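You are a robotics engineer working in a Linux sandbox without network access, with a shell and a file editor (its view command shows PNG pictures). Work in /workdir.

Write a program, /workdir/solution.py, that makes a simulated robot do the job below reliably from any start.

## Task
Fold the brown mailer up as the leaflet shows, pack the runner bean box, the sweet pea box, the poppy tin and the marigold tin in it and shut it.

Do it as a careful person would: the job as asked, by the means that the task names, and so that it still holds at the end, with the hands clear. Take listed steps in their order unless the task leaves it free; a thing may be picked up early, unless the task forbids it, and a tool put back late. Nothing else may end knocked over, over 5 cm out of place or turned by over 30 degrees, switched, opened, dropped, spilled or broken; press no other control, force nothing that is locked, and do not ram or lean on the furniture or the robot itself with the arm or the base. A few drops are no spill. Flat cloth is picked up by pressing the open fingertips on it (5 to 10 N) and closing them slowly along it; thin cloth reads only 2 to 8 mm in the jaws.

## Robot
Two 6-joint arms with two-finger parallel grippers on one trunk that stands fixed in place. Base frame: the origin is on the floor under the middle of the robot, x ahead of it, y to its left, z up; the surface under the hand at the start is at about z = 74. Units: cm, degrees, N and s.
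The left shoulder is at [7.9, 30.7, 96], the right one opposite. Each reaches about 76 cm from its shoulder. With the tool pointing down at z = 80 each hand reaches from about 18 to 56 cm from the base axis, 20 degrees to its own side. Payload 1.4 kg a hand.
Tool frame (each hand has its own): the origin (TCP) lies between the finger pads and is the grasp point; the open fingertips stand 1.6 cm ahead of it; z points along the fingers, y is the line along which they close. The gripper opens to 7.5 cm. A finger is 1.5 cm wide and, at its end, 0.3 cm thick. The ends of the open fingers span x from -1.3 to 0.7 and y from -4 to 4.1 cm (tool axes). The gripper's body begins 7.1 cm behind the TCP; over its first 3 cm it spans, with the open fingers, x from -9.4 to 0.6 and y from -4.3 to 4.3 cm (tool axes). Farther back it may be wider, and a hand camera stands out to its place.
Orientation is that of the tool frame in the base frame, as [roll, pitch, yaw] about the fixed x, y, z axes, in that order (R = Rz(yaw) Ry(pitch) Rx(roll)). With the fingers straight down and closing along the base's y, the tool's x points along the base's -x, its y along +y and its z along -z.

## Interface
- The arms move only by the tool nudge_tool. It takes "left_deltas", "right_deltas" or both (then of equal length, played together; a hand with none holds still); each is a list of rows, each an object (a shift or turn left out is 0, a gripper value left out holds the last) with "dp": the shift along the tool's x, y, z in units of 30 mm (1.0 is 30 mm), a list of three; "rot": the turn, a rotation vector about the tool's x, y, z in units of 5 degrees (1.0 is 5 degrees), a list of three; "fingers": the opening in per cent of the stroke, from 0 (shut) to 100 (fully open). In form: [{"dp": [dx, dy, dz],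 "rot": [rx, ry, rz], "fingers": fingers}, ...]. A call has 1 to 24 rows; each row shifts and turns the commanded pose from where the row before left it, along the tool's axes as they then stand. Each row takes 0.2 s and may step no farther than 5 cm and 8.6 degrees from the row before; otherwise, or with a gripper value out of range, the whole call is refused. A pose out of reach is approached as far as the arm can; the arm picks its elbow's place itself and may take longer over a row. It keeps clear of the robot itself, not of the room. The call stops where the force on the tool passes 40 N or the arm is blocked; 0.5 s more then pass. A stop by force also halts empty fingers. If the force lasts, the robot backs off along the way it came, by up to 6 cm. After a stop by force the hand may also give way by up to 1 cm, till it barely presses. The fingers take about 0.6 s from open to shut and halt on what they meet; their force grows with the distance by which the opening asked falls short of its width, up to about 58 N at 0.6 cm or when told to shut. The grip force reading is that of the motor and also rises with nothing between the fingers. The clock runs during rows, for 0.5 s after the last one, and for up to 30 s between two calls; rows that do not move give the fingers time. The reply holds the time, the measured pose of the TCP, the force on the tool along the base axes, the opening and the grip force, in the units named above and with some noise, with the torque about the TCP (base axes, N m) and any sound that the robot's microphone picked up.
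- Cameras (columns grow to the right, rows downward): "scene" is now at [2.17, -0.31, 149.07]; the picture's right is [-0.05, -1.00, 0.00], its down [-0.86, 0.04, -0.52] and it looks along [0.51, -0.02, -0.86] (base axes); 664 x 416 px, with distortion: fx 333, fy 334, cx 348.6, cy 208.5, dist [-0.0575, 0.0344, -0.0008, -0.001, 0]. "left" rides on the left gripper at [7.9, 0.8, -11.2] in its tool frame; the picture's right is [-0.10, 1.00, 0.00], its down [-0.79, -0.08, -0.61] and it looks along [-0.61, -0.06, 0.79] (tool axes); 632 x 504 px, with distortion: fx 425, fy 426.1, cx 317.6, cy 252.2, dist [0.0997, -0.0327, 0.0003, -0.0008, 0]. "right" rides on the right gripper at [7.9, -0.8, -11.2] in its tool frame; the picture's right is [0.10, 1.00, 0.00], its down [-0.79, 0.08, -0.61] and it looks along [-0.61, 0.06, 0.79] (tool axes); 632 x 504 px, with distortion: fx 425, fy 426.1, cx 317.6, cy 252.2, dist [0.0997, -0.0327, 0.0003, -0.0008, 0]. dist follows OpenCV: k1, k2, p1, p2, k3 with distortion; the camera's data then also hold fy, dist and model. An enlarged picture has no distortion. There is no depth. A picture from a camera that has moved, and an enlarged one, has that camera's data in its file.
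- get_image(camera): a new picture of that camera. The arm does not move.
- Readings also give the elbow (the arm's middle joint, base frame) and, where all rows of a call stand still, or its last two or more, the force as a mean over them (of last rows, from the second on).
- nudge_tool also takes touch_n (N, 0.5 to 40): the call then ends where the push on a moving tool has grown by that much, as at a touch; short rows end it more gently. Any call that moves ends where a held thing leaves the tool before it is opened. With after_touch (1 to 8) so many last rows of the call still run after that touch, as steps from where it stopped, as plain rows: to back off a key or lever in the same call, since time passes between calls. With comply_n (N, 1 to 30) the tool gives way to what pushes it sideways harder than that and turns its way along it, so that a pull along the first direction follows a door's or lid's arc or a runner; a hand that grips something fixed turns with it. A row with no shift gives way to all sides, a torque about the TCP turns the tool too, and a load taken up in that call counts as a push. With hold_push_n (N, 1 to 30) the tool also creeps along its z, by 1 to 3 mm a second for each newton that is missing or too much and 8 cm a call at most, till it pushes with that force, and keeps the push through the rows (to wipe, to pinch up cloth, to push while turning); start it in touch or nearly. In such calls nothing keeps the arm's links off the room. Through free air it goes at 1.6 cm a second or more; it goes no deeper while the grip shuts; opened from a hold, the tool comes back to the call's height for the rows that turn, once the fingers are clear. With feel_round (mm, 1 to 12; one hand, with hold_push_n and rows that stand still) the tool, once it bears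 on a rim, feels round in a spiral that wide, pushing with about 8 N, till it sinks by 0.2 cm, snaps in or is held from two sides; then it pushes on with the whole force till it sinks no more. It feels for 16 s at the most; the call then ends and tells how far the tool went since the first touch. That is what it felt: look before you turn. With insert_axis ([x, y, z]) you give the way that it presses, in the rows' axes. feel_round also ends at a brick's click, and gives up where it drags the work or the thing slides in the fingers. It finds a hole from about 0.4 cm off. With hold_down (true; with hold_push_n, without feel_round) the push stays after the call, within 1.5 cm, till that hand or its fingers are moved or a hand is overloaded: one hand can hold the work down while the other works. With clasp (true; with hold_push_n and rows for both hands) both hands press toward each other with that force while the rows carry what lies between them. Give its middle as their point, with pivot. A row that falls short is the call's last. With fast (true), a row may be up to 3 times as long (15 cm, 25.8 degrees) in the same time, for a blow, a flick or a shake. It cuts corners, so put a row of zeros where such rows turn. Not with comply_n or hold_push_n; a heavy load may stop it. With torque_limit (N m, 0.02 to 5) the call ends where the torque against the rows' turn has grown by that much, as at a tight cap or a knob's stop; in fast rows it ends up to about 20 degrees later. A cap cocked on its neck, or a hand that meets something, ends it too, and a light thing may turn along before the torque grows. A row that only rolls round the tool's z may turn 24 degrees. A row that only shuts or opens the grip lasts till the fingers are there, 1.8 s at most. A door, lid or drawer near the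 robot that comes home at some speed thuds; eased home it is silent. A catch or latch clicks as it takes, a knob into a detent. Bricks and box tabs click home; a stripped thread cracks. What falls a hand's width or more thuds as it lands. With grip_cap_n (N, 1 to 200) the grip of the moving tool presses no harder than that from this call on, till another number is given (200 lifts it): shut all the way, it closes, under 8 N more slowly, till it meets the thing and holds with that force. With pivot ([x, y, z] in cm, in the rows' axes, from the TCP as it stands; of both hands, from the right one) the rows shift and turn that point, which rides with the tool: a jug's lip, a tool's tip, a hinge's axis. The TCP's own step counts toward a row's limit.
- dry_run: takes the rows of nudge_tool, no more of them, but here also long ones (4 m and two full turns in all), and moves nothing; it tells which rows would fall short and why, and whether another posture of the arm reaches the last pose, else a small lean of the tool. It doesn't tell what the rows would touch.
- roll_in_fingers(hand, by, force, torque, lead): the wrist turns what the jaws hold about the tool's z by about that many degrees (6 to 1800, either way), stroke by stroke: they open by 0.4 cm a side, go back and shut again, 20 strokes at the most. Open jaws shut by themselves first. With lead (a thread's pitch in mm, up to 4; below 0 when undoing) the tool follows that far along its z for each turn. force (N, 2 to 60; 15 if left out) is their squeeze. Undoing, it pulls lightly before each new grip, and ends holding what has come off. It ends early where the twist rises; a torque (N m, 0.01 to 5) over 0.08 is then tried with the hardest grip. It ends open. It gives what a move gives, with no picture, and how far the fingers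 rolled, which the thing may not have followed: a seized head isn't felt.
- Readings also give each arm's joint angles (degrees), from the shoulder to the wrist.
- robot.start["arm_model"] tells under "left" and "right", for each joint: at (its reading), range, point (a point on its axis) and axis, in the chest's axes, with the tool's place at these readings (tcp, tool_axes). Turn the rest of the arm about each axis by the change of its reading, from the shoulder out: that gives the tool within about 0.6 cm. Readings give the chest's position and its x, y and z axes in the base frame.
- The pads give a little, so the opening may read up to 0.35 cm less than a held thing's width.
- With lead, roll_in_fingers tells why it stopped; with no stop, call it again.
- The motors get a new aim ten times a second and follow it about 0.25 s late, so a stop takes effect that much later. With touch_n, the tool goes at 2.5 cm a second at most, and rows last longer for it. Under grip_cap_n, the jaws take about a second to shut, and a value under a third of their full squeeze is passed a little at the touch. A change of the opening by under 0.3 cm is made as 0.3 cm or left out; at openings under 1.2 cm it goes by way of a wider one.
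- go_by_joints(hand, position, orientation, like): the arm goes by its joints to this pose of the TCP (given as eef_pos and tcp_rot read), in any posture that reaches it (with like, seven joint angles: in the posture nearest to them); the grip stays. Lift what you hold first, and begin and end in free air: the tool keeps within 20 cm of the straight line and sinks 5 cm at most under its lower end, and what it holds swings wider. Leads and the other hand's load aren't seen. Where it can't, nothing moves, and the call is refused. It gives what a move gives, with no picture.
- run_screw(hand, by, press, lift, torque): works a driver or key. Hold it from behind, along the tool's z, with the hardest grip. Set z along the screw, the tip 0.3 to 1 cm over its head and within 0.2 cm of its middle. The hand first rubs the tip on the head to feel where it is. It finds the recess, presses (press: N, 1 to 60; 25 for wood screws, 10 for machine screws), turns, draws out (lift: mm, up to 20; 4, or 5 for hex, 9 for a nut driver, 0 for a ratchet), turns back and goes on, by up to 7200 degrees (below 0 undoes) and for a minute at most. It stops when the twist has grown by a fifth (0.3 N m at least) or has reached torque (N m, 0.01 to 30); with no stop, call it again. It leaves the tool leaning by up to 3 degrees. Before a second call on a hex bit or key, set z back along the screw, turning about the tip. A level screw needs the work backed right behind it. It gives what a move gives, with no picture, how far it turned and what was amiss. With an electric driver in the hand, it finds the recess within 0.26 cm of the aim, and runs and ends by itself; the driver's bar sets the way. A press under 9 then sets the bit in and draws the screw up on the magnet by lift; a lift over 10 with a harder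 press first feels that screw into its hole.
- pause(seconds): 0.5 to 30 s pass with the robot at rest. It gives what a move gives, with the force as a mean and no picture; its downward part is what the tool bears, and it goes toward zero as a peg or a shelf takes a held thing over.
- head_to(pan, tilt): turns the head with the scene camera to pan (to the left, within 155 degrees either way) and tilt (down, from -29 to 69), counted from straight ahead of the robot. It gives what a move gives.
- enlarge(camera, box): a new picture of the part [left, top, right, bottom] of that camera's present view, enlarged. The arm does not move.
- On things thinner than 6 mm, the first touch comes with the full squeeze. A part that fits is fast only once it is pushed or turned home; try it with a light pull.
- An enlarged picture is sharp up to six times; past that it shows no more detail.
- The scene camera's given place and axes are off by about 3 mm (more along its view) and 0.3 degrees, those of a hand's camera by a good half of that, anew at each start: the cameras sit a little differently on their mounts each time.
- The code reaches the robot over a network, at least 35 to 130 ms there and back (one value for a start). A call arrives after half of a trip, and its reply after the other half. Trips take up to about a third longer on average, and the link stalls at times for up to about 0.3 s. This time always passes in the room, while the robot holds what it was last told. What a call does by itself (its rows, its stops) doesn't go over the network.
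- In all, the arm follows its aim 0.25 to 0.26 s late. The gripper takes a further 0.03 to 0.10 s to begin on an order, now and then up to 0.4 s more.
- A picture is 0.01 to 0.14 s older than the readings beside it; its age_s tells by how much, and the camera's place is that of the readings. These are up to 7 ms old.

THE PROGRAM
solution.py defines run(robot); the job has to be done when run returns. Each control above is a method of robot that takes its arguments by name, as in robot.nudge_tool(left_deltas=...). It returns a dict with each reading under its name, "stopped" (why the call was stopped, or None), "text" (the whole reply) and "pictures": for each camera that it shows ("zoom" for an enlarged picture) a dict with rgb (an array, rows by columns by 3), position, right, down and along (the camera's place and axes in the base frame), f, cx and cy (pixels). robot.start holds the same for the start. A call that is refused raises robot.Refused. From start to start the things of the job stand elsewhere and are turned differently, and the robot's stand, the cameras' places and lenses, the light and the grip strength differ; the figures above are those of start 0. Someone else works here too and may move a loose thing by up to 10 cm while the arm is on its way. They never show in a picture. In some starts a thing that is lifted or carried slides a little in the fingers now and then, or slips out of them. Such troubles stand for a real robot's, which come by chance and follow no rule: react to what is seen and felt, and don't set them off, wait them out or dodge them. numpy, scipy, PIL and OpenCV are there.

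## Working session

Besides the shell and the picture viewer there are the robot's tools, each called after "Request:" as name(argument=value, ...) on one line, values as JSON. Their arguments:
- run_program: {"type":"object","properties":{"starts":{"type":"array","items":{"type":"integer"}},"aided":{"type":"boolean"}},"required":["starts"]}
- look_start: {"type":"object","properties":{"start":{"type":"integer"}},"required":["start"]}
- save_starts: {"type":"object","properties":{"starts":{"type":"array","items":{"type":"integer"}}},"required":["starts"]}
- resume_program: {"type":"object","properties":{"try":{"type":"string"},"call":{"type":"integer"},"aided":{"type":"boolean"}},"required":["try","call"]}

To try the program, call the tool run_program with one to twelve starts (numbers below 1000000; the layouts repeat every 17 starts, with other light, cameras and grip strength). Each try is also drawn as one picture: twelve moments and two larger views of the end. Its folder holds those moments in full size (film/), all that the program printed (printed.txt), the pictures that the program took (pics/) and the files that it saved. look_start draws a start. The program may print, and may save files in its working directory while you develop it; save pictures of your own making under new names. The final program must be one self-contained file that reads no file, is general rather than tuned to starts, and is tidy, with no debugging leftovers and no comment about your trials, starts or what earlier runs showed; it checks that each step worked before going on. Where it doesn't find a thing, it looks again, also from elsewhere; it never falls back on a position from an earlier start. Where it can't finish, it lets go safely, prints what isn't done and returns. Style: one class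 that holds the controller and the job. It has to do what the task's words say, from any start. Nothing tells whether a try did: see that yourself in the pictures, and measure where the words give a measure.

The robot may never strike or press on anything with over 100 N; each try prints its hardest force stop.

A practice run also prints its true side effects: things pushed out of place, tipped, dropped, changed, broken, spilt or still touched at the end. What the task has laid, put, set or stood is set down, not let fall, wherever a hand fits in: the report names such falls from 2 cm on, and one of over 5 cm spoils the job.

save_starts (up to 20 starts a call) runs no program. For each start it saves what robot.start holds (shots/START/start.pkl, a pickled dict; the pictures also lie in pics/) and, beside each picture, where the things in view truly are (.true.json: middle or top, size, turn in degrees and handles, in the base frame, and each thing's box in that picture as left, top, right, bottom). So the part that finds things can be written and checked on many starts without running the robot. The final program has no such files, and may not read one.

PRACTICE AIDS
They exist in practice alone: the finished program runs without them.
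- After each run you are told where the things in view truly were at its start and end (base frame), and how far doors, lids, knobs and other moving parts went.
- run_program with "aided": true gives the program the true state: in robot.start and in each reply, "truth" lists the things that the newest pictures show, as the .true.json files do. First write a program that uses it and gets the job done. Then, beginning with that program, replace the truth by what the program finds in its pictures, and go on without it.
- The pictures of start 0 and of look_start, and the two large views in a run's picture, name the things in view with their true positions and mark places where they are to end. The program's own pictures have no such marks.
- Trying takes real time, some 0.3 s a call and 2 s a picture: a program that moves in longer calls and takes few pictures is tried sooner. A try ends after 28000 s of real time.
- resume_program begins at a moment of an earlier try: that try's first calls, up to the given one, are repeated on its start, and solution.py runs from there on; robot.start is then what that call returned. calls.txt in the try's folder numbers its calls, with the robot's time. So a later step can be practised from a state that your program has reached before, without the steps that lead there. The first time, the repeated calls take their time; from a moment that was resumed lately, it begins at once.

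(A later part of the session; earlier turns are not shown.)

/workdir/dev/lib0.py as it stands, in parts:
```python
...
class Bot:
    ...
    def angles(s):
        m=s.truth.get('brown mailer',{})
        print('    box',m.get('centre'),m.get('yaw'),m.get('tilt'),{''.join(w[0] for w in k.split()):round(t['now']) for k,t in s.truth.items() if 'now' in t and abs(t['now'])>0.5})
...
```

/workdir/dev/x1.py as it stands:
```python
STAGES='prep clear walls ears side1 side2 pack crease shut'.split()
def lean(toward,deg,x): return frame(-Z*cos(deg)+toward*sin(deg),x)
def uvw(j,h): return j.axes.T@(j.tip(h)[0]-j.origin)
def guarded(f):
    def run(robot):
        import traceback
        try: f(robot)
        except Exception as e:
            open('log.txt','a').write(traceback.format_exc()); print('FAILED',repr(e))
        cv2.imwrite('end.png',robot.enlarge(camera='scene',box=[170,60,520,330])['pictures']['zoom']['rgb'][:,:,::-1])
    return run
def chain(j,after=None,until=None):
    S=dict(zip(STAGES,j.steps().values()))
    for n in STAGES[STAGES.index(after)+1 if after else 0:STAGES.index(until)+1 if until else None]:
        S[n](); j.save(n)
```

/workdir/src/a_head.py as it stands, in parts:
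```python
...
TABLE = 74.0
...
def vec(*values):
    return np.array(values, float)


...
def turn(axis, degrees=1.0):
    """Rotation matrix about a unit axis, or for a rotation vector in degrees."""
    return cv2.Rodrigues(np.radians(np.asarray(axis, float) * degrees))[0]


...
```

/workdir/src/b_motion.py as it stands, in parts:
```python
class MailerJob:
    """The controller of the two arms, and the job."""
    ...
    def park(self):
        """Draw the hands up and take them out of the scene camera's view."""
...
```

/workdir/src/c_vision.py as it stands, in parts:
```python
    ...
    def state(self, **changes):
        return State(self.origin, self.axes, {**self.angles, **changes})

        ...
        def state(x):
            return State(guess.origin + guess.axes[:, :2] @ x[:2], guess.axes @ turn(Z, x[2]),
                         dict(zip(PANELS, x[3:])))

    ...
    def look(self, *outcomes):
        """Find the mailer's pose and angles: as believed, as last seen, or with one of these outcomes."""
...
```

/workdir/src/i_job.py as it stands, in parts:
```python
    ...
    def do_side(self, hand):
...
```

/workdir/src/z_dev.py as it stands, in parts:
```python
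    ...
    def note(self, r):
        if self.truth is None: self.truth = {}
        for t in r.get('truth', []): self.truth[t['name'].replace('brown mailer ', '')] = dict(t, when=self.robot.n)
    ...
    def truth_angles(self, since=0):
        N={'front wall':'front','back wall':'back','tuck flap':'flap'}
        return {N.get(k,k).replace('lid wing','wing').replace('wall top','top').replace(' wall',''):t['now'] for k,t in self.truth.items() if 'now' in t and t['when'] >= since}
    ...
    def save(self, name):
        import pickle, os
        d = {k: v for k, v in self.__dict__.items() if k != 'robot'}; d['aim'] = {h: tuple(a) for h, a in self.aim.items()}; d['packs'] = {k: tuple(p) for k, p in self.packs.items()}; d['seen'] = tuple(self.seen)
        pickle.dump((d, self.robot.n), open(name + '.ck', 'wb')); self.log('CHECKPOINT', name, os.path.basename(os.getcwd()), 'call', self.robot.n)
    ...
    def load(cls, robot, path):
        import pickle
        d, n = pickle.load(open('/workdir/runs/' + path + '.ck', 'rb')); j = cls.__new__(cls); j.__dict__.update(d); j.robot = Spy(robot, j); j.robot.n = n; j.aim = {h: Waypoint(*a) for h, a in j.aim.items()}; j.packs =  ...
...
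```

```bash
cd /workdir && cat runs/120_start317/printed.txt; python3 - <<'E'
L=[l.split() for l in open('runs/120_start317/calls.txt')]
prev=0
out=[]
for l in L:
    try: n=int(l[0]); t=float(l[1])
    except: print(l); continue
    if t>480: out.append(f"{n}:{t:.0f}{'' if l[3]=='nudge_tool' else '['+l[3]+']'}")
print(' '.join(out))
E
ls runs/120_start317/pics | grep png | tail -30 | tr '\n' ' '; ls runs/120_start317/film; cat dev/e35.py; cat src/z_dev.py
```

```text
Stopped, as the card does not stay as it should. Not done: locking the right side; locking the left side; packing the seeds; bending the wings and the flap in; shutting the lid.
201:480 202:482 203:485 204:499[pause] 205:502 206:503 207:508 208:512 209:514 210:516 211:518 212:522 213:522[enlarge] 214:530 215:534 216:538 217:552[pause] 218:554 219:556 220:558 221:562 222:562[enlarge] 223:570 224:572 225:573 226:577 227:579 228:581 229:585 230:586 231:588 232:589 233:592 234:594 235:595 236:598 237:600 238:603 239:604 240:608 241:611 242:612 243:614 244:615 245:616 246:618 247:620 248:621 249:622 250:623 251:624 252:627 253:633 254:634 255:635 256:637 257:638 258:639 259:640 260:641 261:644 262:650 263:651 264:652 265:654 266:655 267:656 268:658 269:659 270:661 271:667 272:668 273:669 274:670 275:672 276:673 277:674 278:676 279:678 280:679 281:680 282:682 283:683 284:685 285:686 286:688 287:689 288:690 289:692 290:693 291:694 292:696 293:698 294:699 295:701 296:702 297:704 298:706 299:707 300:708 301:710 302:712 303:713 304:714 305:716 306:717 307:718 308:720 309:721 310:727 311:729 312:731 313:735 314:735[enlarge] 315:746 316:747 317:748 318:753 319:754 320:756 321:760 322:762 323:763 324:764 325:767 326:768 327:769 328:770 329:772 330:772 331:774 332:776 333:777 334:779 335:781 336:783 337:784 338:789 339:791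 340:792 341:793 342:794 343:796 344:798 345:799 346:800 347:801 348:803 349:804 350:806 351:807 352:808 353:810 354:812 355:813 356:814 357:816 358:818 359:819 360:820 361:821 362:823 363:824 364:826 365:827 366:828 367:830 368:832 369:833 370:834 371:836 372:837 373:839 374:840 375:841 376:842 377:845 378:846 379:848 380:849 381:851 382:852 383:854 384:855 385:857 386:858 387:860 388:861 389:862 390:864 391:865 392:866 393:868 394:869 395:871 396:872 397:873 398:875 399:876 400:877 401:884 402:885 403:887 404:891 405:891[enlarge] 406:901 407:903 408:904 409:908 410:910 411:912 412:916 413:917 414:919 415:920 416:922 417:924 418:925 419:926 420:927 421:928 422:930 423:932 424:933 425:935 426:936 427:938 428:939 429:941 430:942 431:943 432:946 433:947 434:948 435:950 436:951 437:952 438:954 439:956 440:957 441:958 442:960 443:961 444:962 445:964 446:965 447:966 448:968 449:969 450:970 451:972 452:974 453:975 454:976 455:978 456:980 457:981 458:982 459:983 460:984 461:987 462:988 463:990 464:991 465:993 466:994 467:996 468:997 469:998 470:1000 471:1002 472:1003 473:1004 474:1005 475:1008 476:1009 477:1011 478:1012 479:1014 480:1015 481:1017 482:1018 483:1019 484:1021 485:1022 486:1024 487:1025 488:1026 489:1027 490:1030 491:1031 492:1033 493:1034 494:1041 495:1042 496:1044 497:1048 498:1048[enlarge] 499:1059 500:1061 501:1062 502:1066 503:1068 504:1069 505:1074 506:1075 507:1076 508:1077 509:1080 510:1082 511:1083 512:1084 513:1085 514:1086 515:1088 516:1090 517:1091 518:1093 519:1095 520:1096 521:1098 522:1099 523:1100 524:1101 525:1104 526:1105 527:1106 528:1108 529:1109 530:1111 531:1112 532:1113 533:1114 534:1116 535:1119 536:1120 537:1121 538:1123 539:1124 540:1126 541:1127 542:1128 543:1129 544:1130 545:1133 546:1135 547:1136 548:1137 549:1138 550:1140 551:1141 552:1142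 553:1143 554:1144 555:1147 556:1148 557:1149 558:1150 559:1152 560:1153 561:1154 562:1156 563:1157 564:1158 565:1160 566:1162 567:1163 568:1164 569:1166 570:1168 571:1169 572:1170 573:1172 574:1173 575:1175 576:1176 577:1178 578:1179 579:1180 580:1182 581:1184 582:1185 583:1187 584:1188 585:1190 586:1191 587:1193 588:1194 589:1195 590:1196 591:1199 592:1200 593:1202 594:1206 595:1206[enlarge] 596:1217 597:1219 598:1220 599:1224 600:1226 601:1228 602:1232 603:1233 604:1235 605:1236 606:1239 607:1240 608:1241 609:1242 610:1244 611:1245 612:1246 613:1247 614:1249 615:1251 616:1253 617:1254 618:1256 619:1257 620:1258 621:1259 622:1262 623:1263 624:1264 625:1266 626:1267 627:1268 628:1270 629:1272 630:1273 631:1274 632:1275 633:1278 634:1279 635:1281 636:1282 637:1283 638:1284 639:1286 640:1288 641:1289 642:1290 643:1291 644:1292 645:1295 646:1296 647:1298 648:1299 649:1300 650:1302 651:1304 652:1305 653:1307 654:1308 655:1309 656:1311 657:1312 658:1314 659:1315 660:1316 661:1318 662:1320 663:1321 664:1322 665:1324 666:1325 667:1326 668:1328 669:1330 670:1331 671:1332 672:1333 673:1335 674:1337 675:1338 676:1340 677:1341 678:1342 679:1344 680:1345 681:1347 682:1348 683:1349 684:1351 685:1352 686:1354 687:1355 688:1356 689:1358 690:1360 691:1361 692:1362 693:1364 694:1364 695:1372 696:1373 697:1375 698:1379 699:1379[enlarge] 700:1387 701:1389
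101_zoom.png 102_zoom.png 103_zoom.png 104_zoom.png 111_zoom.png 112_zoom.png 113_zoom.png 114_zoom.png 116_left.png 130_zoom.png 131_zoom.png 132_zoom.png 133_zoom.png 143_scene.png 144_zoom.png 152_scene.png 153_zoom.png 180_zoom.png 187_zoom.png 194_zoom.png 212_zoom.png 222_zoom.png 235_zoom.png 250_zoom.png 261_zoom.png 358_zoom.png 452_zoom.png 548_zoom.png 648_zoom.png 755_zoom.png 00_0s.png
01_39s.png
02_75s.png
03_134s.png
04_189s.png
05_327s.png
06_463s.png
07_689s.png
08_808s.png
09_1000s.png
10_1175s.png
11_1389s.png
@guarded
def run(robot):
    chain(MailerJob.fresh(robot))
    # ----- development only -----
    calls = 0
    clicks = 0
    astray = False
    shots = 0
    truth = None
    def log(self, *a):
        with open('log.txt', 'a') as f: print('[%.0f/%d]' % (self.reply['time'], getattr(self.robot, 'n', 0)), *a, file=f)
    def dev_set(self, **k): self.__dict__.update(k)
    def dev_route(self, hand, spread, best, least, ends):
        if least > 3: self.log('route', hand, round(spread), len(best), round(least, 1), np.round(ends, 1))
    def dev_inside(self, name, shown, opening):
        t = (self.truth or {}).get(name)
        self.log('in', name, 'area %.1f u %.1f' % (shown.sum() / 16, opening[shown, 0].sum() / max(shown.sum(), 1)), *(['true', (self.axes.T @ (t['centre'] - self.origin)).round(1), t['yaw'], t['tilt']] if t else []))
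    def dev_look(self, picture, guesses, loose, found, misfit):
        import pickle
        ab = lambda k: ''.join(w[0] for w in k.split()) if ' ' in k else k
        self.shots += 1; d = dict(pic=picture, guesses=[tuple(g) for g in guesses], found=tuple(found), top=self.top, leaflet=self.leaflet, locked=list(self.locked)); err = ''
        if 'brown mailer' in (self.truth or {}):
            m = self.truth['brown mailer']; n = self.robot.n; A = self.truth_angles(n); d.update(truth=m, angles=A)
            e = found.axes.T @ (found.origin - m['centre'])
            err = '| err %.1f %.1f/%.0f ' % (*e[:2], wrap(turn_of(found.axes)[2] - m['yaw'])) + ' '.join('%s:%.0f' % (ab(k), a) for k, a in A.items() if abs(a - found.angles[k]) > 5) + (' tilt %s' % m['tilt'] if m['tilt'] else '')
        pickle.dump(d, open('view%02d.pkl' % self.shots, 'wb'))
        skip = [h + ' ' + p for h in self.locked for p in LOCKED_SIDE]
        self.log('LOOK%d' % self.shots, '%.1f %.1f/%.0f' % (*found.origin[:2], turn_of(found.axes)[2]), ' '.join('%s:%.0f' % (ab(k), a) for k, a in found.angles.items() if abs(a) > 5 and k not in skip), 'mis %.3f' % misfit, err)
    def trace(self, deltas):
        self.note(self.reply)
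        extra=[l[:110] for l in self.reply['text'].split('\n') if not l.startswith(('time','left_','right_','chest','head','left joints','right joints')) and 'as much as was asked' not in l and 'stops so far' not in l and 'heard: click' not in l]
        if extra: self.log('!!', extra); open('stops.txt','a').write('call %d\n%s\n%s\n' % (self.robot.n, self.reply['text'], {h: (a.tip, a.axes[:,2], a.push) for h, a in self.aim.items()}))
    def note(self, r):
        if self.truth is None: self.truth = {}
        for t in r.get('truth', []): self.truth[t['name'].replace('brown mailer ', '')] = dict(t, when=self.robot.n)
    def true_angles(self):
        return {''.join(w[0] for w in k.split()): round(t['now']) for k, t in self.truth.items() if 'now' in t and abs(t['now']) > 1.5 and t['when'] >= self.robot.n - 1 and not (k.split()[0] in self.locked and 'wing' not in k) and not (self.locked and k in ('front wall', 'back wall'))}
    def show(self, tag, *hands):
        m = self.truth.get('brown mailer', {})
        self.log(tag, *['%s uvw %s lag %s' % (h[0], (self.axes.T @ (self.tip(h)[0] - self.origin)).round(1), (self.axes.T @ self.lag(h)).round(1)) for h in hands], str(self.true_angles()).replace("'", ''), self.where())
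    def st(self, tag, *hands):
        self.log(tag,str(self.true_angles()).replace("'",'').replace(': ',':').replace(', ',' '),*['%s(%.1f %.1f %.1f) F(%.0f %.0f %.0f)'%(h[0],*(self.axes.T@(self.tip(h)[0]-self.origin)),*(self.axes.T@self.reply[h+'_ft_force'])) for h in hands],self.where())
    def sl(self, tag, h):
        A=self.truth_angles(); self.log(tag,'gap %.2f grip %.0f'%(self.gap(h),self.reply[h+'_gripper_force']),'o%.1f t%.1f i%.1f f%.0f b%.0f'%tuple(A.get(k,-1) for k in (h+' outer',h+' top',h+' inner','front','back')),'(%.1f %.1f %.1f) Fz %.0f'%(*(self.axes.T@(self.tip(h)[0]-self.origin)),self.reply[h+'_ft_force'][2]),'CLICK'*self.clicks)
    def sync(self):
        m=self.truth['brown mailer']; self.origin=vec(*m['centre'][:2],TABLE); self.axes=turn(Z,m['yaw']); self.angles=self.truth_angles()
    def truth_angles(self, since=0):
        N={'front wall':'front','back wall':'back','tuck flap':'flap'}
        return {N.get(k,k).replace('lid wing','wing').replace('wall top','top').replace(' wall',''):t['now'] for k,t in self.truth.items() if 'now' in t and t['when'] >= since}
    def where(self):
        if 'brown mailer' not in self.truth: return ''
        m = self.truth['brown mailer']; d = self.axes.T @ (m['centre'] - self.origin)
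        return 'box %.1f %.1f %.1f/%.0f%s' % (*d, wrap(m['yaw'] - turn_of(self.axes)[2]), ' tilt %s' % m['tilt'] if m['tilt'] else '')
    def snap(self, name, where=(0, 3, 3), r=16):
        if isinstance(where, str):
            p = self.hand_view(where)
        else:
            p = self.scene([self.at(*where)], r)
        self.shots += 1; cv2.imwrite('s%02d_%s.png' % (self.shots, name), p['rgb'][:, :, ::-1]); return p
    def save(self, name):
        import pickle, os
        d = {k: v for k, v in self.__dict__.items() if k != 'robot'}; d['aim'] = {h: tuple(a) for h, a in self.aim.items()}; d['packs'] = {k: tuple(p) for k, p in self.packs.items()}; d['seen'] = tuple(self.seen)
        pickle.dump((d, self.robot.n), open(name + '.ck', 'wb')); self.log('CHECKPOINT', name, os.path.basename(os.getcwd()), 'call', self.robot.n)
    @classmethod
    def load(cls, robot, path):
        import pickle
        d, n = pickle.load(open('/workdir/runs/' + path + '.ck', 'rb')); j = cls.__new__(cls); j.__dict__.update(d); j.robot = Spy(robot, j); j.robot.n = n; j.aim = {h: Waypoint(*a) for h, a in j.aim.items()}; j.packs = {k: Pack(*p) for k, p in d.get('packs', {}).items()}; j.seen = State(*d['seen']) if 'seen' in d else None; return j
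    @classmethod
    def fresh(cls, robot):
        j = cls(robot); j.robot = Spy(robot, j); j.note(robot.start); return j

class Spy:
    def __init__(s, r, j): s.r = r; s.n = 0; s.j = j; s.start = r.start; s.Refused = r.Refused
    def __getattr__(s, k):
        def f(**kw):
            out = getattr(s.r, k)(**kw); s.n += 1; s.j.note(out); return out
        return f
np.set_printoptions(precision=2, suppress=True, linewidth=220)
```

```bash
cd /workdir && cat src/b_motion.py
```

```text
class MailerJob:
    """The controller of the two arms, and the job."""

    def __init__(self, robot):
        self.robot = robot
        self.reply = robot.start
        self.chain, self.camera_seat = {}, {}
        for hand in HANDS:
            model = robot.start["arm_model"][hand]
            chest = np.array(robot.start["chest position"])
            self.chain[hand] = dict(
                at=np.array(model["at"])[JOINTS], range=np.array(model["range"])[JOINTS],
                point=np.array(model["point"])[JOINTS] + chest,
                axis=np.array([unit(model["axis"][j]) for j in JOINTS]),
                tcp=model["tcp"] + chest,
                axes=Rotation.from_matrix(np.transpose(model["tool_axes"])).as_matrix())
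            tcp, axes = self.reading(hand)
            position, view = camera_pose(robot.start["pictures"][hand])
            self.camera_seat[hand] = axes.T @ (position - tcp), axes.T @ view
        self.lens = {hand: robot.start["pictures"][hand] for hand in HANDS}
        self.cast = {camera: colour_cast(picture) for camera, picture in robot.start["pictures"].items()}
        self.errors = {hand: ERROR_MEAN.copy() for hand in HANDS}
        self.command = {hand: self.reading(hand) for hand in HANDS}
        self.aim = {hand: Waypoint(*self.tip(hand)) for hand in HANDS}
        self.astray = False  # whether a cut move has left the commanded poses unknown
        self.clicks = 0
        self.scene_fix = np.zeros(3), np.eye(3)
        self.origin, self.axes, self.angles = None, None, dict.fromkeys(PANELS, 0.0)
        self.seen = None  # the mailer's state at the last look
        self.locked = []  # the hands on whose sides the walls are locked
        self.overview, self.top, self.leaflet = None, None, None
        self.middle = 0.0  # y of the place where the work is done
        self.packs = {}  # those on the table
        self.packed = {}  # those in the mailer: u of the middle, w of the top
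        self.failed_grasps = []  # waypoints, since a pack was last held

    # ----- Kinematics -----

    def forward(self, hand, angles):
        """TCP, tool axes, and the joints' points and axes, by the nominal model."""
        chain = self.chain[hand]
        rotation, shift = np.eye(3), np.zeros(3)
        points, axes = [], []
        for point, axis, angle in zip(chain["point"], chain["axis"], angles - chain["at"]):
            points.append(rotation @ point + shift)
            axes.append(rotation @ axis)
            rotation = rotation @ turn(axis, angle)
            shift = points[-1] - rotation @ point
        return (rotation @ chain["tcp"] + shift, rotation @ chain["axes"],
                np.array(points), np.array(axes))

    def inverse(self, hand, tcp, axes, guess=None):
        """Joint angles for a pose, and by how many degrees they stay within their ranges."""
        chain = self.chain[hand]
        angles = EASY_POSTURE if guess is None else guess
        for _ in range(40):
            now, now_axes, points, joint_axes = self.forward(hand, angles)
            miss = np.r_[tcp - now, 15 * cv2.Rodrigues(axes @ now_axes.T)[0].ravel()]
            if np.linalg.norm(miss) < 0.01:
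                low, high = chain["range"].T
                return angles, min(np.min(angles - low), np.min(high - angles))
            jacobian = np.vstack([np.cross(joint_axes, now - points).T, 15 * joint_axes.T])
            step = np.degrees(np.linalg.solve(jacobian.T @ jacobian + (0.3 + miss @ miss) * np.eye(6),
                                              jacobian.T @ miss))
            angles = angles + step * min(1, 25 / np.abs(step).max())
            angles[2] = max(angles[2], 1)
        return angles, -10 * np.linalg.norm(miss)

    def gravity_torques(self, hand, angles):
        tcp, axes, points, joint_axes = self.forward(hand, angles)
        centres = np.vstack([points[0], (points[1:4] + points[2:5]) / 2,
                             tcp + axes @ (-4.4, 0, -16.6), tcp + axes @ (-4, 0, -8.5)])
        moments = [LINK_MASS[j:] @ (centres[j:] - points[j]) for j in range(6)]
        return 0.0981 * np.sum(np.cross(moments, -Z) * joint_axes, axis=1)

    def true_pose(self, hand, angles, errors=None, torques=None):
        """Where the TCP truly is at these joint readings."""
        errors = self.errors[hand] if errors is None else errors
        torques = self.gravity_torques(hand, angles) if torques is None else torques
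        sag = np.r_[0, errors[18:], 0] * torques + WRIST_PLAY * np.tanh(torques / 0.05)
        tcp, axes, points, _ = self.forward(hand, angles + errors[:6] + sag)
        mount = turn(errors[9:12])
        return points[0] + errors[6:9] + mount @ (tcp - points[0]), mount @ axes

    def true_camera(self, hand, tcp, axes, errors=None):
        errors = self.errors[hand] if errors is None else errors
        position, view = self.camera_seat[hand]
        return tcp + axes @ (position + errors[12:15]), axes @ turn(errors[15:18]) @ view

    def reading(self, hand):
        return (np.array(self.reply[hand + "_eef_pos"]),
                Rotation.from_euler("xyz", self.reply[hand + "_tcp_rot"], degrees=True).as_matrix())

    def joints(self, hand, pose=None):
        """Joint angles at a pose as it is read (the present one by default)."""
        guess = np.array(self.reply[hand + "_joint angles"])[JOINTS]
        return self.inverse(hand, *(pose or self.reading(hand)), guess)[0]

    def tip(self, hand, pose=None):
        """True place of the fingertips' middle, and the true tool axes."""
        tcp, axes = self.true_pose(hand, self.joints(hand, pose))
        return tcp + axes @ TIP, axes

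    def jacobian(self, hand, angles):
        """How the tip moves with the joints, in m per radian."""
        tcp, axes, points, joint_axes = self.forward(hand, angles)
        return np.cross(joint_axes, tcp + axes @ TIP - points).T / 100

    def order_for(self, hand, tip, axes, push, angles):
        """The pose to command so that the tip truly gets there and pushes with that force.

        Where the wrist would bend or the elbow stretch too far, the hand leans as much as it must,
        and where the commanded pose would meet the stand, it pushes less.
        """
        for _ in range(15):
            read, read_axes, _, joint_axes = self.forward(hand, angles)
            tcp, true_axes = self.true_pose(hand, angles)
            order = tip - axes @ TIP + read - tcp, read_axes @ true_axes.T @ axes
            before, solved = angles, self.inverse(hand, *order, angles)[0]
            if solved[2] > ELBOW_BEND / 2:
                angles = solved
            lean = (0.6 * (solved[3] - np.clip(solved[3], -WRIST_BEND, WRIST_BEND))
                    + 0.12 * max(ELBOW_BEND - solved[2], 0))
            if abs(lean) > 0.4:
                axes = turn(joint_axes[3], -np.clip(lean, -4, 4)) @ axes
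            elif np.abs(angles - before).max() < 1:
                break
        if push.any():
            give = np.degrees(push @ self.jacobian(hand, angles) / STIFFNESS)
            limits = self.chain[hand]["range"] + (1.5, -1.5)
            for part in np.linspace(1, 0.3, 15):
                order = self.forward(hand, np.clip(angles + part * give, *limits.T))[:2]
                if off_stand(order[0] + (hand_hull(0) + TIP) @ order[1].T).min() > 0.6:
                    break
        return order, angles

    # ----- Motion -----

    def rows_through(self, ways, step, swing):
        """Cut the hands' waypoints into rows that they play together, slowing down toward the table."""
        rows = {hand: [] for hand in ways}
        last = {hand: self.aim[hand] for hand in ways}
        for k in range(max(len(way) for way in ways.values())):
            legs, count = {}, 1
            for hand, way in ways.items():
                start, goal = last[hand], Waypoint(*way[min(k, len(way) - 1)])
                last[hand] = goal = goal._replace(
                    tip=start.tip if goal.tip is None else np.array(goal.tip, float),
                    axes=start.axes if goal.axes is None else goal.axes)
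                spin = turn_of(start.axes.T @ goal.axes)
                legs[hand] = start, goal, spin
                count = max(count, int(np.linalg.norm(goal.tip - start.tip) / step + 0.999),
                            int(np.linalg.norm(goal.push - start.push) / 3 + 0.999),
                            int(np.linalg.norm(spin) / swing + 0.999))
            part = 0
            while part < 1:
                stride = 1 / count
                for start, goal, _ in legs.values():
                    sink = max(start.tip[2] - goal.tip[2], 1e-6)
                    stride = min(stride, max(0.4 * (start.tip[2] - part * sink - TABLE), 0.6) / sink)
                part = part + stride if part + stride < 0.999 else 1
                for hand, (start, goal, spin) in legs.items():
                    opening = goal.opening
                    if opening is not None and start.opening is not None:
                        opening = start.opening + part * (opening - start.opening)
                    rows[hand].append(Waypoint(
                        start.tip + part * (goal.tip - start.tip), start.axes @ turn(spin, part),
                        opening, start.push + part * (goal.push - start.push)))
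        return rows

    def move(self, ways, step=4.0, swing=8.0, carrying=False, **options):
        """Play waypoints for one hand or both. False if the move was cut short.

        Card that snaps away from the fingers stops a call; unless carrying, the move goes on.
        """
        rows = self.rows_through(ways, step, swing)
        total = len(next(iter(rows.values())))
        for first in range(0, total, 24):
            deltas = {hand + "_deltas": self.deltas(hand, rows[hand][first:first + 24])
                      for hand in rows}
            self.reply = self.robot.nudge_tool(**deltas, **options)
            self.trace(deltas)
            text = self.reply["text"]
            self.clicks += "".join(re.findall("heard:.*", text)).count("click")
            if self.reply["stopped"] or "out of reach" in text:
                aims, self.astray = dict(self.aim), True
                for hand in HANDS:
                    self.command[hand] = self.reading(hand)
                    self.aim[hand] = Waypoint(*self.tip(hand))
                slipped = re.search(r"row (\d+).*held thing left", text)
                if carrying or not slipped:
                    return False
                done = first + int(slipped[1]) - 1
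                rest = {hand: rows[hand][done:] if hand in rows else [aims[hand]] for hand in HANDS}
                return self.move(rest, step, swing, **options)
        return True

    def go(self, ways, **options):
        """A move that has to run to its end."""
        if not self.move(ways, **options):
            raise Interrupted("a move was cut short")

    def deltas(self, hand, rows):
        """The rows as steps from the commanded pose."""
        angles, steps = self.joints(hand, self.command[hand]), []
        for row in rows:
            (last, last_axes), aim = self.command[hand], self.aim[hand]
            shift, spin = np.zeros(3), np.zeros(3)
            if not all(np.allclose(row[k], aim[k]) for k in (0, 1, 3)):
                (order, axes), angles = self.order_for(hand, row.tip, row.axes, row.push, angles)
                shift, spin = last_axes.T @ (order - last), turn_of(last_axes.T @ axes)
                shift *= min(1, 4.9 / max(np.linalg.norm(shift), 1e-9))
                spin *= min(1, 8.5 / max(np.linalg.norm(spin), 1e-9))
            steps.append({"dp": (shift / 3).tolist(), "rot": (spin / 5).tolist()})
            if row.opening is not None:
                steps[-1]["fingers"] = float(np.clip(row.opening / 7.5 * 100, 0, 100))
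            self.command[hand] = last + last_axes @ shift, last_axes @ turn(spin)
            self.aim[hand] = row if row.opening is not None else row._replace(opening=aim.opening)
        return steps

    def lag(self, hand):
        """How far the tip stays from its aim: the push that it gives, as by a spring."""
        return self.tip(hand)[0] - self.aim[hand][0]

    def gap(self, hand):
        return self.reply[hand + "_finger_gap"]

    def arm_balls(self, hand, angles, opening):
        """Centres and radii of balls that cover the hand, the wrist and the forearm."""
        tcp, axes, points, _ = self.forward(hand, angles + self.errors[hand][:6])
        finger = FINGER_BALLS + (0, opening / 2, 0, 0)
        balls = np.vstack([finger, finger * (1, -1, 1, 1), HAND_BALLS])
        centres = tcp + (balls[:, :3] + TIP) @ axes.T
        motor = points[4] + 0.6 * (points[4] - tcp - axes @ (-4.4, 0, -16.6))
        return (np.vstack([centres, motor, (motor + points[3]) / 2, np.linspace(points[3], points[2], 6)[:3]]),
                np.r_[balls[:, 3], 4, 4.2, 4.2, 4.2, 4.2])

    def card_points(self):
        """Points that cover the mailer as it now stands."""
        return self.origin + np.vstack([panel_points(PANELS[name].corners) @ rotation[:, :2].T + shift
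                                        for name, (rotation, shift) in folded(self.angles).items()]) @ self.axes.T

    def obstacles(self, hand):
        """Points on the mailer, on the packs and round the other arm."""
        points = [self.card_points()] + [pack.foot + pack.size * (a, b, 1) @ pack.axes.T
                                         for pack in self.packs.values() for a, b in product((-0.5, 0, 0.5), repeat=2)]
        other = OTHER[hand]
        centres, radii = self.arm_balls(other, self.joints(other), self.gap(other))
        points += [centres + (radii[:, None] + 1) * way for way in (X, -X, Y, -Y, Z, -Z)]
        return KDTree(np.vstack(points))

    def clearance(self, hand, angles, opening, obstacles):
        """How far the arm stays from the things, the table, the stand and what is beside the table."""
        centres, radii = self.arm_balls(hand, angles, opening)
        _, y, z = centres.T
        distances = (obstacles.query(centres)[0], z - TABLE, 1 - depth_in(self.leaflet, centres), off_stand(centres),
                     6 + y - self.top[:, 1].min(), 6 + self.top[:, 1].max() - y)
        return np.min(distances - radii)

    def route(self, hand, first, last, opening):
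        """Joint angles on a way between two postures that gives the obstacles a wide berth."""
        def leg(a, b):
            return np.linspace(a, b, int(np.abs((b - a) * (1.5, 1.5, 1.5, 1, 1, 0.7)).max() / 7) + 2)[1:]

        if self.origin is None:
            return leg(first, last)
        obstacles, rng = self.obstacles(hand), np.random.default_rng(0)
        ends = [self.clearance(hand, angles, opening, obstacles) for angles in (first, last)]
        low, high = (self.chain[hand]["range"] + (8, -8)).T
        best, least = None, np.inf
        for spread in np.r_[0, np.linspace(3, 22, 250)]:
            via = first + rng.uniform(0.15, 0.85, 6 if spread else 1) * (last - first)
            via = np.clip(via + spread * rng.normal(size=6), low, high)
            path = np.vstack([leg(first, via), leg(via, last)])
            cost = 0.01 * len(path)
            for k, angles in enumerate(path[:-1]):
                wanted = min(3.5, ends[0] + 0.5 * k, ends[1] + 0.5 * (len(path) - 2 - k))
                cost += max(wanted - self.clearance(hand, angles, opening, obstacles), 0) ** 2
                if cost > least:
                    break
            if cost < least:
                best, least = path, cost
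                if cost < 0.01 * len(path) + 0.1:
                    break
        self.dev_route(hand, spread, best, least, ends)
        return best

    def way_to(self, hand, tip, axes, opening=None):
        """Waypoints that take a free hand to a pose by its joints, never below both its ends."""
        last = self.order_for(hand, tip, axes, np.zeros(3), EASY_POSTURE)[1]
        path = self.route(hand, self.joints(hand, self.command[hand]), last, max(self.gap(hand), opening or 0))
        floor, way = min(self.aim[hand].tip[2], tip[2]), []
        for angles in path[:-1]:
            tcp, turned = self.true_pose(hand, angles)
            way.append(Waypoint(np.maximum(tcp + turned @ TIP, (-np.inf, -np.inf, floor)), turned, opening))
        return way + [Waypoint(tip, axes, opening)]

    def park(self):
        """Draw the hands up and take them out of the scene camera's view."""
        places = {hand: vec(26, -46 * SIDE[hand], 96) for hand in HANDS}
        for _ in range(3):
            ways = {hand: [(np.r_[aim.tip[:2], TABLE + 7], None)]
                    for hand, aim in self.aim.items() if aim.tip[2] < TABLE + 5}
            if ways:
                self.move(ways)
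            ways = {hand: self.way_to(hand, place, DOWN) for hand, place in places.items()
                    if np.linalg.norm(self.aim[hand].tip - place) > 2}
            if not ways or self.move(ways, step=4.8):
                break
            self.let_go()
        for hand in HANDS if self.astray else ():
            with suppress(self.robot.Refused):
                self.reply = self.robot.go_by_joints(
                    hand=hand, position=(places[hand] + Z).tolist(), orientation=[180, 0, 180])
                self.command[hand] = places[hand] + Z, DOWN
                self.aim[hand] = Waypoint(*self.tip(hand, self.command[hand]))
        self.astray = False

    def let_go(self):
        """Open the fingers that hold something, and draw both hands back the way that they point."""
        ways = {}
        for hand in HANDS:
            (tip, axes), gap = self.tip(hand), self.gap(hand)
            opening = 0 if gap < 0.1 else 2.5 if gap < 0.6 else 7.5
            ways[hand] = [(tip, axes, opening)] * 3 + [(tip - 9 * axes[:, 2] + Z, axes)]
        self.move(ways, step=1.5, grip_cap_n=200)

    def at(self, u, v, w=0.0):
        """A point given in the mailer's axes."""
        return self.origin + self.axes @ vec(u, v, w)
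```

```bash
cd /workdir && python3 - <<'E'
import cv2,numpy as np
ims=[cv2.imread(f'runs/120_start317/pics/{n}_zoom.png') for n in (261,358)]
print([i.shape for i in ims])
f=cv2.imread('runs/120_start317/film/07_689s.png'); print(f.shape)
h=500
ims=[cv2.resize(i,(int(i.shape[1]*h/i.shape[0]),h)) for i in ims]
cv2.imwrite('/tmp/v.png',np.hstack(ims))
E
dev/b.sh dev/e35.py; cat dev/b.sh; grep -n "def chain" -A28 dev/*.py | head -60
```

```text
[(415, 664, 3), (415, 664, 3)]
(400, 640, 3)
#!/bin/bash
cd /workdir; cat src/[a-y]_*.py src/z_dev.py dev/x1.py "$@" > solution.py; python3 -m py_compile solution.py && python3 -c "exec(open('solution.py').read())"
dev/x1.py:12:def chain(j,after=None,until=None):
dev/x1.py-13-    S=dict(zip(STAGES,j.steps().values()))
dev/x1.py-14-    for n in STAGES[STAGES.index(after)+1 if after else 0:STAGES.index(until)+1 if until else None]:
dev/x1.py-15-        S[n](); j.save(n)
```

View /tmp/v.png

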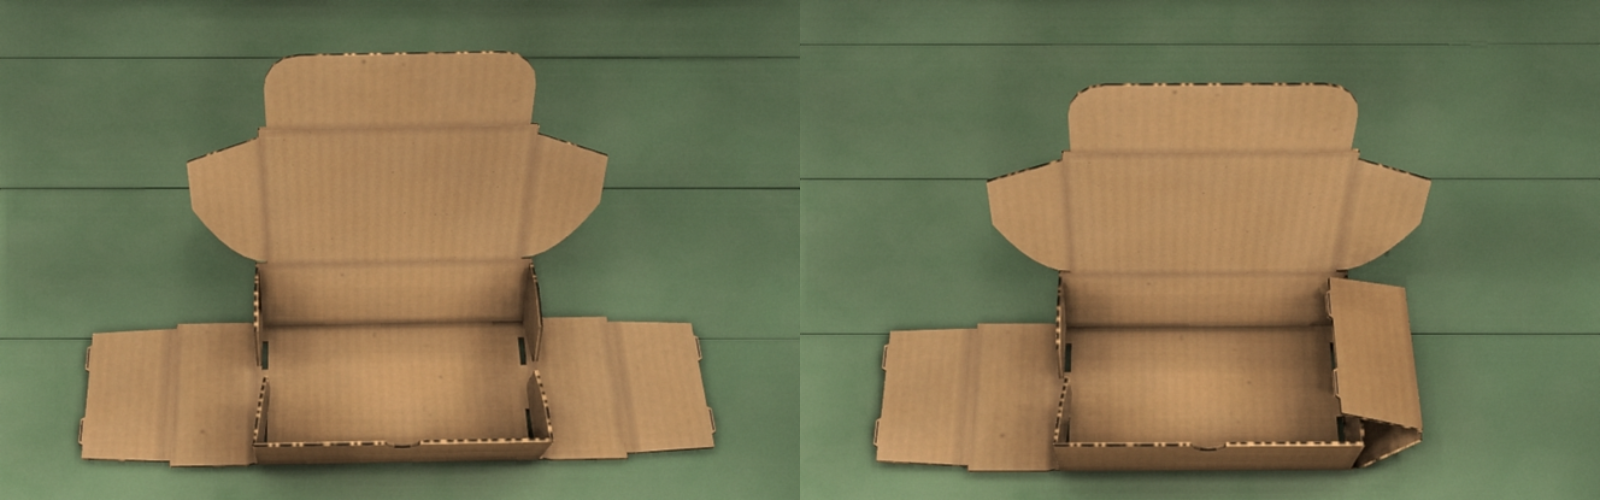

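Request:
run_program(starts=[317], aided=true)

```text
start 317: the program ran to its end; ended at 1061 s after 437 calls; force stops 0; side effects: none; picture: runs/121_start317/film.png
truly, at the start (base frame, cm): brown mailer middle [55.2, -15.1, 74.1], turned 109.0 degrees; runner bean box middle [73.7, 17.8, 75.0], turned -89.0 degrees; brown mailer inside top [54.8, -15.3, 74.3], turned 109.0 degrees; sweet pea box middle [40.6, 11.4, 74.9], turned 163.0 degrees; poppy tin middle [64.3, -47.7, 74.8], turned 128.0 degrees; marigold tin middle [50.9, -40.0, 74.8], turned -94.0 degrees; brown mailer left lid wing middle [42.7, -31.2, 74.1], turned to 0.0 degrees (shut 90.0, open 0.0); brown mailer tuck flap middle [31.6, -23.3, 74.1], turned to -0.0 degrees (shut 90.0, open 0.0)
truly, at the end (base frame, cm): sweet pea box middle [39.3, -6.2, 75.2], turned 175.0 degrees; brown mailer right wall top middle [38.9, -13.0, 80.0], turned to 82.7 degrees (shut 90.0, open 0.0); brown mailer right outer wall middle [38.9, -13.3, 77.1], turned to 89.6 degrees (shut 90.0, open 0.0); brown mailer right inner wall middle [38.9, -12.6, 77.2], turned to 96.6 degrees (shut 90.0, open 0.0); drain plate middle [49.0, 76.5, 74.9], turned -90.0 degrees
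truly, parts that move: brown mailer left lid wing turns from 90 (shut) to 0 (open) degrees: 0 at the start, 0 to 166.5 on the way, 96.6 at the end; brown mailer tuck flap turns from 90 (shut) to 0 (open) degrees: -0 at the start, -0.2 to 131.1 on the way, 88 at the end; brown mailer lid turns from 90 (shut) to 0 (open) degrees: -0 at the start, -6.8 to 91.5 on the way, 91.5 at the end; brown mailer left back ear turns from 90 (shut) to 0 (open) degrees: 0 at the start, -0.9 to 160.5 on the way, 89.5 at the end; brown mailer back wall turns from 90 (shut) to 0 (open) degrees: -0 at the start, -0 to 142.6 on the way, 90.9 at the end; brown mailer right inner wall turns from 90 (shut) to 0 (open) degrees: 0 at the start, 0 to 111.1 on the way, 96.6 at the end; brown mailer right wall top turns from 90 (shut) to 0 (open) degrees: 0 at the start, 0 to 90.8 on the way, 82.7 at the end; brown mailer right outer wall turns from 90 (shut) to 0 (open) degrees: -0 at the start, -0 to 90.6 on the way, 89.6 at the end
```

```bash
cd /workdir && grep -n -E "CHECKPOINT" runs/121_start317/log.txt; sed -n '/CHECKPOINT ears/,/CHECKPOINT side2/p' runs/121_start317/log.txt | cut -c1-170; cat dev/x1.py | head -30
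```

```text
3:[53/44] CHECKPOINT prep 121_start317 call 44
19:[165/121] CHECKPOINT clear 121_start317 call 121
35:[370/180] CHECKPOINT walls 121_start317 call 180
48:[511/212] CHECKPOINT ears 121_start317 call 212
65:[604/253] CHECKPOINT side1 121_start317 call 253
82:[680/288] CHECKPOINT side2 121_start317 call 288
103:[800/357] CHECKPOINT pack 121_start317 call 357
120:[981/401] CHECKPOINT crease 121_start317 call 401
146:[1058/436] CHECKPOINT shut 121_start317 call 436
[511/212] CHECKPOINT ears 121_start317 call 212
[522/215] pinned {lbe:96 bw:68 rbe:92 rfe:97 fw:75 lfe:101} l(-0.0 -1.8 0.1) F(-6 -6 26) box 0.1 -0.1 0.1/0
[538/222] square {lbe:96 bw:84 rbe:92 rfe:97 fw:88 lfe:101} box 0.2 -0.2 0.1/-1
[547/226] lift 8 lag -0.06 {lbe:96 bw:84 riw:45 rwt:12 rbe:92 rfe:97 fw:88 lfe:101} r(18.0 -0.3 5.2) F(6 -0 5) box 0.2 -0.2 0.1/-1
[552/228] ramp {lbe:96 bw:84 riw:19 rbe:92 rfe:97 fw:88 lfe:101} r(23.8 -0.0 1.0) F(0 -0 1) box 0.2 -0.2 0.1/-1
[558/230] up {lbe:96 bw:84 riw:31 rwt:9 row:91 rbe:92 rfe:97 fw:88 lfe:101} r(11.4 -0.3 7.3) F(3 -2 -0) box 0.2 -0.2 0.1/-1
[560/231] over {lbe:96 bw:84 riw:47 rwt:75 row:90 rbe:92 rfe:97 fw:88 lfe:101} r(10.1 -0.3 3.8) F(1 -0 3) box 0.2 -0.2 0.1/-1
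[561/232] gap 4.6 gap 4.58 grip 2 o90.5 t85.7 i45.6 f88 b84 (7.8 -0.3 3.0) Fz 3 
[563/233] gap 3.2 gap 3.22 grip 2 o90.5 t90.8 i60.4 f88 b84 (8.5 -0.2 2.0) Fz 5 
[564/234] gap 2.3 gap 2.32 grip 6 o90.5 t89.8 i71.5 f88 b84 (9.0 -0.2 1.9) Fz 10 
[567/236] !! ['stopped in row 4 (right hand): the held thing left the tool; the commanded pose is now the measured one']
[571/239] pinched gap 0.92 grip 7 o90.0 t69.0 i111.0 f86 b83 (9.6 -0.1 2.2) Fz 0 
[572/240]   down 9 gap 0.92 grip 8 o89.8 t73.9 i106.3 f86 b83 (9.7 -0.2 2.1) Fz 8 
[573/241]   down 14 gap 0.94 grip 8 o89.7 t80.4 i99.9 f88 b85 (9.7 -0.3 1.6) Fz 12 CLICKCLICK
[584/248] LOOK6 40.7 -3.5/-90 front:86 back:87 lfe:102 lbe:100 rfe:98 rbe:94 ro:88 rt:87 ri:94 mis 0.000 | err -0.2 0.2/0 ri:99 rt:80 rfe:90
[599/250] pressed gap 0.00 grip 39 o89.5 t82.7 i96.5 f88 b88 (9.9 0.0 6.1) Fz -0 CLICKCLICK
[604/253] LOOK7 40.7 -3.5/-90 front:89 back:90 lfe:104 lbe:100 mis 0.000 | err -0.1 0.2/0 
[604/253] CHECKPOINT side1 121_start317 call 253
[613/256] pinned {lbe:96 lfe:101} r(0.0 -1.5 0.3) F(6 -5 24) box 0.1 -0.2 0.1/-0
[622/260] lift 8 lag -0.28 {lwt:15 liw:32 lfe:101} l(-18.7 -0.2 4.7) F(-7 1 4) box 0.1 -0.2 0.1/-0
[627/262] ramp {liw:11 lfe:101} l(-23.7 0.1 0.8) F(0 -0 2) box 0.1 -0.1 0.1/-0
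[633/264] up {lbe:96 low:91 lwt:13 liw:24 lfe:101} l(-11.8 -0.3 7.3) F(-3 2 1) box 0.1 -0.1 0.1/-0
[635/265] over {lbe:96 low:91 lwt:97 liw:28 lfe:96} l(-10.1 -0.2 3.5) F(-0 -2 2) box 0.1 -0.1 0.1/-0
[636/266] gap 4.6 gap 4.62 grip 2 o88.7 t98.2 i34.2 f88 b88 (-7.9 -0.2 3.0) Fz 4 
[638/267] gap 3.2 gap 3.20 grip 2 o90.4 t99.1 i53.7 f88 b88 (-8.6 -0.2 1.8) Fz 5 
[639/268] !! ['stopped in row 2 (left hand): the held thing left the tool; the commanded pose is now the measured one']
[641/269] gap 2.3 gap 2.35 grip 4 o90.0 t83.3 i81.5 f88 b88 (-9.0 -0.3 1.3) Fz 6 
[644/271] !! ['stopped in row 4 (left hand): the held thing left the tool; the commanded pose is now the measured one']
[648/274] pinched gap 0.92 grip 6 o89.9 t72.1 i108.0 f88 b88 (-9.8 -0.2 1.7) Fz -0 
[649/275]   down 9 gap 0.92 grip 7 o90.0 t73.9 i106.3 f88 b88 (-10.1 -0.7 1.2) Fz 6 
[650/276]   down 14 gap 0.94 grip 7 o90.3 t80.4 i100.0 f89 b88 (-10.1 -0.8 1.0) Fz 12 CLICKCLICK
[662/283] LOOK8 40.3 -3.4/-91 front:89 back:90 lfe:89 lbe:100 lo:90 lt:88 li:93 mis 0.000 | err -0.0 0.1/-0 
[675/285] pressed gap 0.00 grip 40 o89.6 t83.1 i96.1 f89 b89 (-9.9 0.2 6.3) Fz 0 CLICKCLICK
[680/288] LOOK9 40.4 -3.4/-91 front:89 back:90 mis 0.000 | err -0.1 0.1/-0 
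[680/288] CHECKPOINT side2 121_start317 call 288
STAGES='prep clear walls ears side1 side2 pack crease shut'.split()
def lean(toward,deg,x): return frame(-Z*cos(deg)+toward*sin(deg),x)
def uvw(j,h): return j.axes.T@(j.tip(h)[0]-j.origin)
def guarded(f):
    def run(robot):
        import traceback
        try: f(robot)
        except Exception as e:
            open('log.txt','a').write(traceback.format_exc()); print('FAILED',repr(e))
        cv2.imwrite('end.png',robot.enlarge(camera='scene',box=[170,60,520,330])['pictures']['zoom']['rgb'][:,:,::-1])
    return run
def chain(j,after=None,until=None):
    S=dict(zip(STAGES,j.steps().values()))
    for n in STAGES[STAGES.index(after)+1 if after else 0:STAGES.index(until)+1 if until else None]:
        S[n](); j.save(n)
```

```bash
cd /workdir && cat > dev/e70.py <<'E'
@guarded
def run(robot):
    j=MailerJob.load(robot,'121_start317/ears')
    j.reply=robot.start; j.truth={}; j.note(robot.start); j.astray=True; j.park()
    j.robot.enlarge(camera='scene',box=[170,60,520,330])
    m=j.truth['brown mailer']; j.origin=vec(*m['centre'][:2],TABLE); j.axes=turn(Z,m['yaw']); j.angles.update(j.truth_angles()); j.seen=j.state()
    j.look()
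    j.save('resumed')
    j.do_side('right')
E
dev/b.sh dev/e70.py; grep -n "def look" -A42 src/c_vision.py | head -90
```

```text
193:    def look(self, *outcomes):
194-        """Find the mailer's pose and angles: as believed, as last seen, or with one of these outcomes."""
195-        self.park()
196-        guesses = [self.state(), self.seen] + [self.state(**outcome) for outcome in outcomes]
197-        expected = np.array([[guess.angles[name] for name in PANELS] for guess in guesses])
198-        points = np.vstack([placed(panel_poses(guess), CORNERS) for guess in guesses])
199-        rng = np.random.default_rng(0)
200-        for margin, head in ((2.5, None), (10, None), (20, None), (10, HEAD_VIEWS[1]), (10, HEAD_VIEWS[2])):
201-            if head:
202-                self.robot.head_to(**head)
203-                self.scene()
204-            picture = self.scene(points, margin)
205-            evidence = self.evidence(picture)
206-            score = likeness(picture, evidence)
207-            if margin > 5:
208-                strays = [State(origin + np.r_[rng.normal(0, margin / 2, 2), 0],
209-                                axes @ turn(Z, rng.normal(0, 2 * margin)), angles)
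210-                          for origin, axes, angles in guesses for _ in range(500)]
211-                guesses = guesses + sorted(strays, key=score)[-4:]
212-            fits = guesses
213-            for sizes, keep in (((8, 4), 2), ((2, 1, 0.5), 1)):
214-                rated = sorted((self.refine(score, fit, expected, sizes) for fit in fits), key=lambda fit: -fit[0])
215-                fits = [fit for _, fit in rated[:keep]]
216-            found = fits[0]
217-            shape = silhouette(picture, panel_poses(found))
218-            left_out = cv2.erode(np.uint8((evidence > 0.9) & (shape == 0)), np.ones((5, 5)))
219-            bare = cv2.erode(np.uint8(self.colours(picture)[1] & (shape == 1)), np.ones((5, 5)))
220-            misfit = (left_out.sum() + bare.sum() + 1) / (np.sum(shape * (evidence > 0)) + 1)
221-            self.dev_look(picture, guesses, None, found, misfit)
222-            if misfit < 0.02:
223-                self.origin, self.axes, self.angles = found
224-                self.seen = self.state()
225-                return
226-        raise Unfinished("the mailer was lost from sight")
227-
228-    # ----- Calibrating the arms on the blank -----
229-
230-    def is_free(self, hand, tip, axes, guess=None, floor=TABLE + 4):
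231-        """Joint angles if the pose is in easy reach and clear of the table and the robot's stand."""
232-        tcp = tip - axes @ TIP
233-        camera, heel = tcp + axes @ (9, 0, -11), tcp + axes @ (-9, 0, -7)
234-        if min(camera[2], heel[2]) < floor + 2 or min(camera[0], heel[0]) < 23:
235-            return None
```

Request:
resume_program(try="120_start317", call=222, aided=true)

```text
start 317: the program ran to its end; ended at 1339 s after 459 calls; force stops 0; side effects: none; picture: runs/122_start317/film.png
truly, at the start (base frame, cm): brown mailer middle [55.2, -15.1, 74.1], turned 109.0 degrees; runner bean box middle [73.7, 17.8, 75.0], turned -89.0 degrees; brown mailer inside top [54.8, -15.3, 74.3], turned 109.0 degrees; sweet pea box middle [40.6, 11.4, 74.9], turned 163.0 degrees; poppy tin middle [64.3, -47.7, 74.8], turned 128.0 degrees; marigold tin middle [50.9, -40.0, 74.8], turned -94.0 degrees; brown mailer left lid wing middle [42.7, -31.2, 74.1], turned to 0.0 degrees (shut 90.0, open 0.0); brown mailer tuck flap middle [31.6, -23.3, 74.1], turned to -0.0 degrees (shut 90.0, open 0.0)
truly, at the end (base frame, cm): brown mailer middle [40.0, -4.9, 74.1], turned -93.0 degrees; runner bean box middle [53.8, 42.2, 75.0], turned 4.0 degrees; brown mailer inside top [40.4, -5.0, 74.3], turned -93.0 degrees; sweet pea box middle [40.1, 38.8, 74.9], turned -165.0 degrees; poppy tin middle [64.3, -47.7, 74.8], turned 128.0 degrees; marigold tin middle [39.6, -55.0, 74.8], turned 144.0 degrees; brown mailer right wall top middle [39.4, -18.5, 79.1], turned to 40.7 degrees (shut 90.0, open 0.0); brown mailer right inner wall middle [39.5, -15.8, 80.2], turned to 71.3 degrees (shut 90.0, open 0.0); brown mailer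 right lid wing middle [46.8, -16.3, 85.4], turned to 0.4 degrees (shut 90.0, open 0.0); brown mailer right outer wall middle [39.5, -16.8, 76.5], turned to 52.2 degrees (shut 90.0, open 0.0); brown mailer right front ear middle [35.9, -14.6, 77.3], turned to 88.7 degrees (shut 90.0, open 0.0); brown mailer right back ear middle [43.1, -14.9, 77.2], turned to 88.1 degrees (shut 90.0, open 0.0); brown mailer left inner wall middle [40.9, 14.5, 74.3], turned to 0.3 degrees (shut 90.0, open 0.0); brown mailer left wall top middle [40.7, 11.3, 74.2], turned to 0.3 degrees (shut 90.0, open 0.0); drain plate middle [49.0, 76.5, 74.9], turned -90.0 degrees
truly, parts that move: brown mailer left lid wing turns from 90 (shut) to 0 (open) degrees: 0 at the start, 0 to 0.8 on the way, 0.8 at the end; brown mailer tuck flap turns from 90 (shut) to 0 (open) degrees: -0 at the start, -0.1 to 1.1 on the way, 1.1 at the end; brown mailer lid turns from 90 (shut) to 0 (open) degrees: -0 at the start, -0.8 to 0.9 on the way, -0.1 at the end; brown mailer left back ear turns from 90 (shut) to 0 (open) degrees: 0 at the start, -16.4 to 150.7 on the way, 88.7 at the end; brown mailer back wall turns from 90 (shut) to 0 (open) degrees: -0 at the start, -0 to 149.2 on the way, 81.8 at the end; brown mailer right inner wall turns from 90 (shut) to 0 (open) degrees: 0 at the start, 0 to 119.3 on the way, 71.3 at the end; brown mailer right wall top turns from 90 (shut) to 0 (open) degrees: 0 at the start, -0.1 to 75.7 on the way, 40.7 at the end; brown mailer right outer wall turns from 90 (shut) to 0 (open) degrees: -0 at the start, -0 to 90.7 on the way, 52.2 at the end
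FAILED Unfinished('the card does not stay as it should')
```

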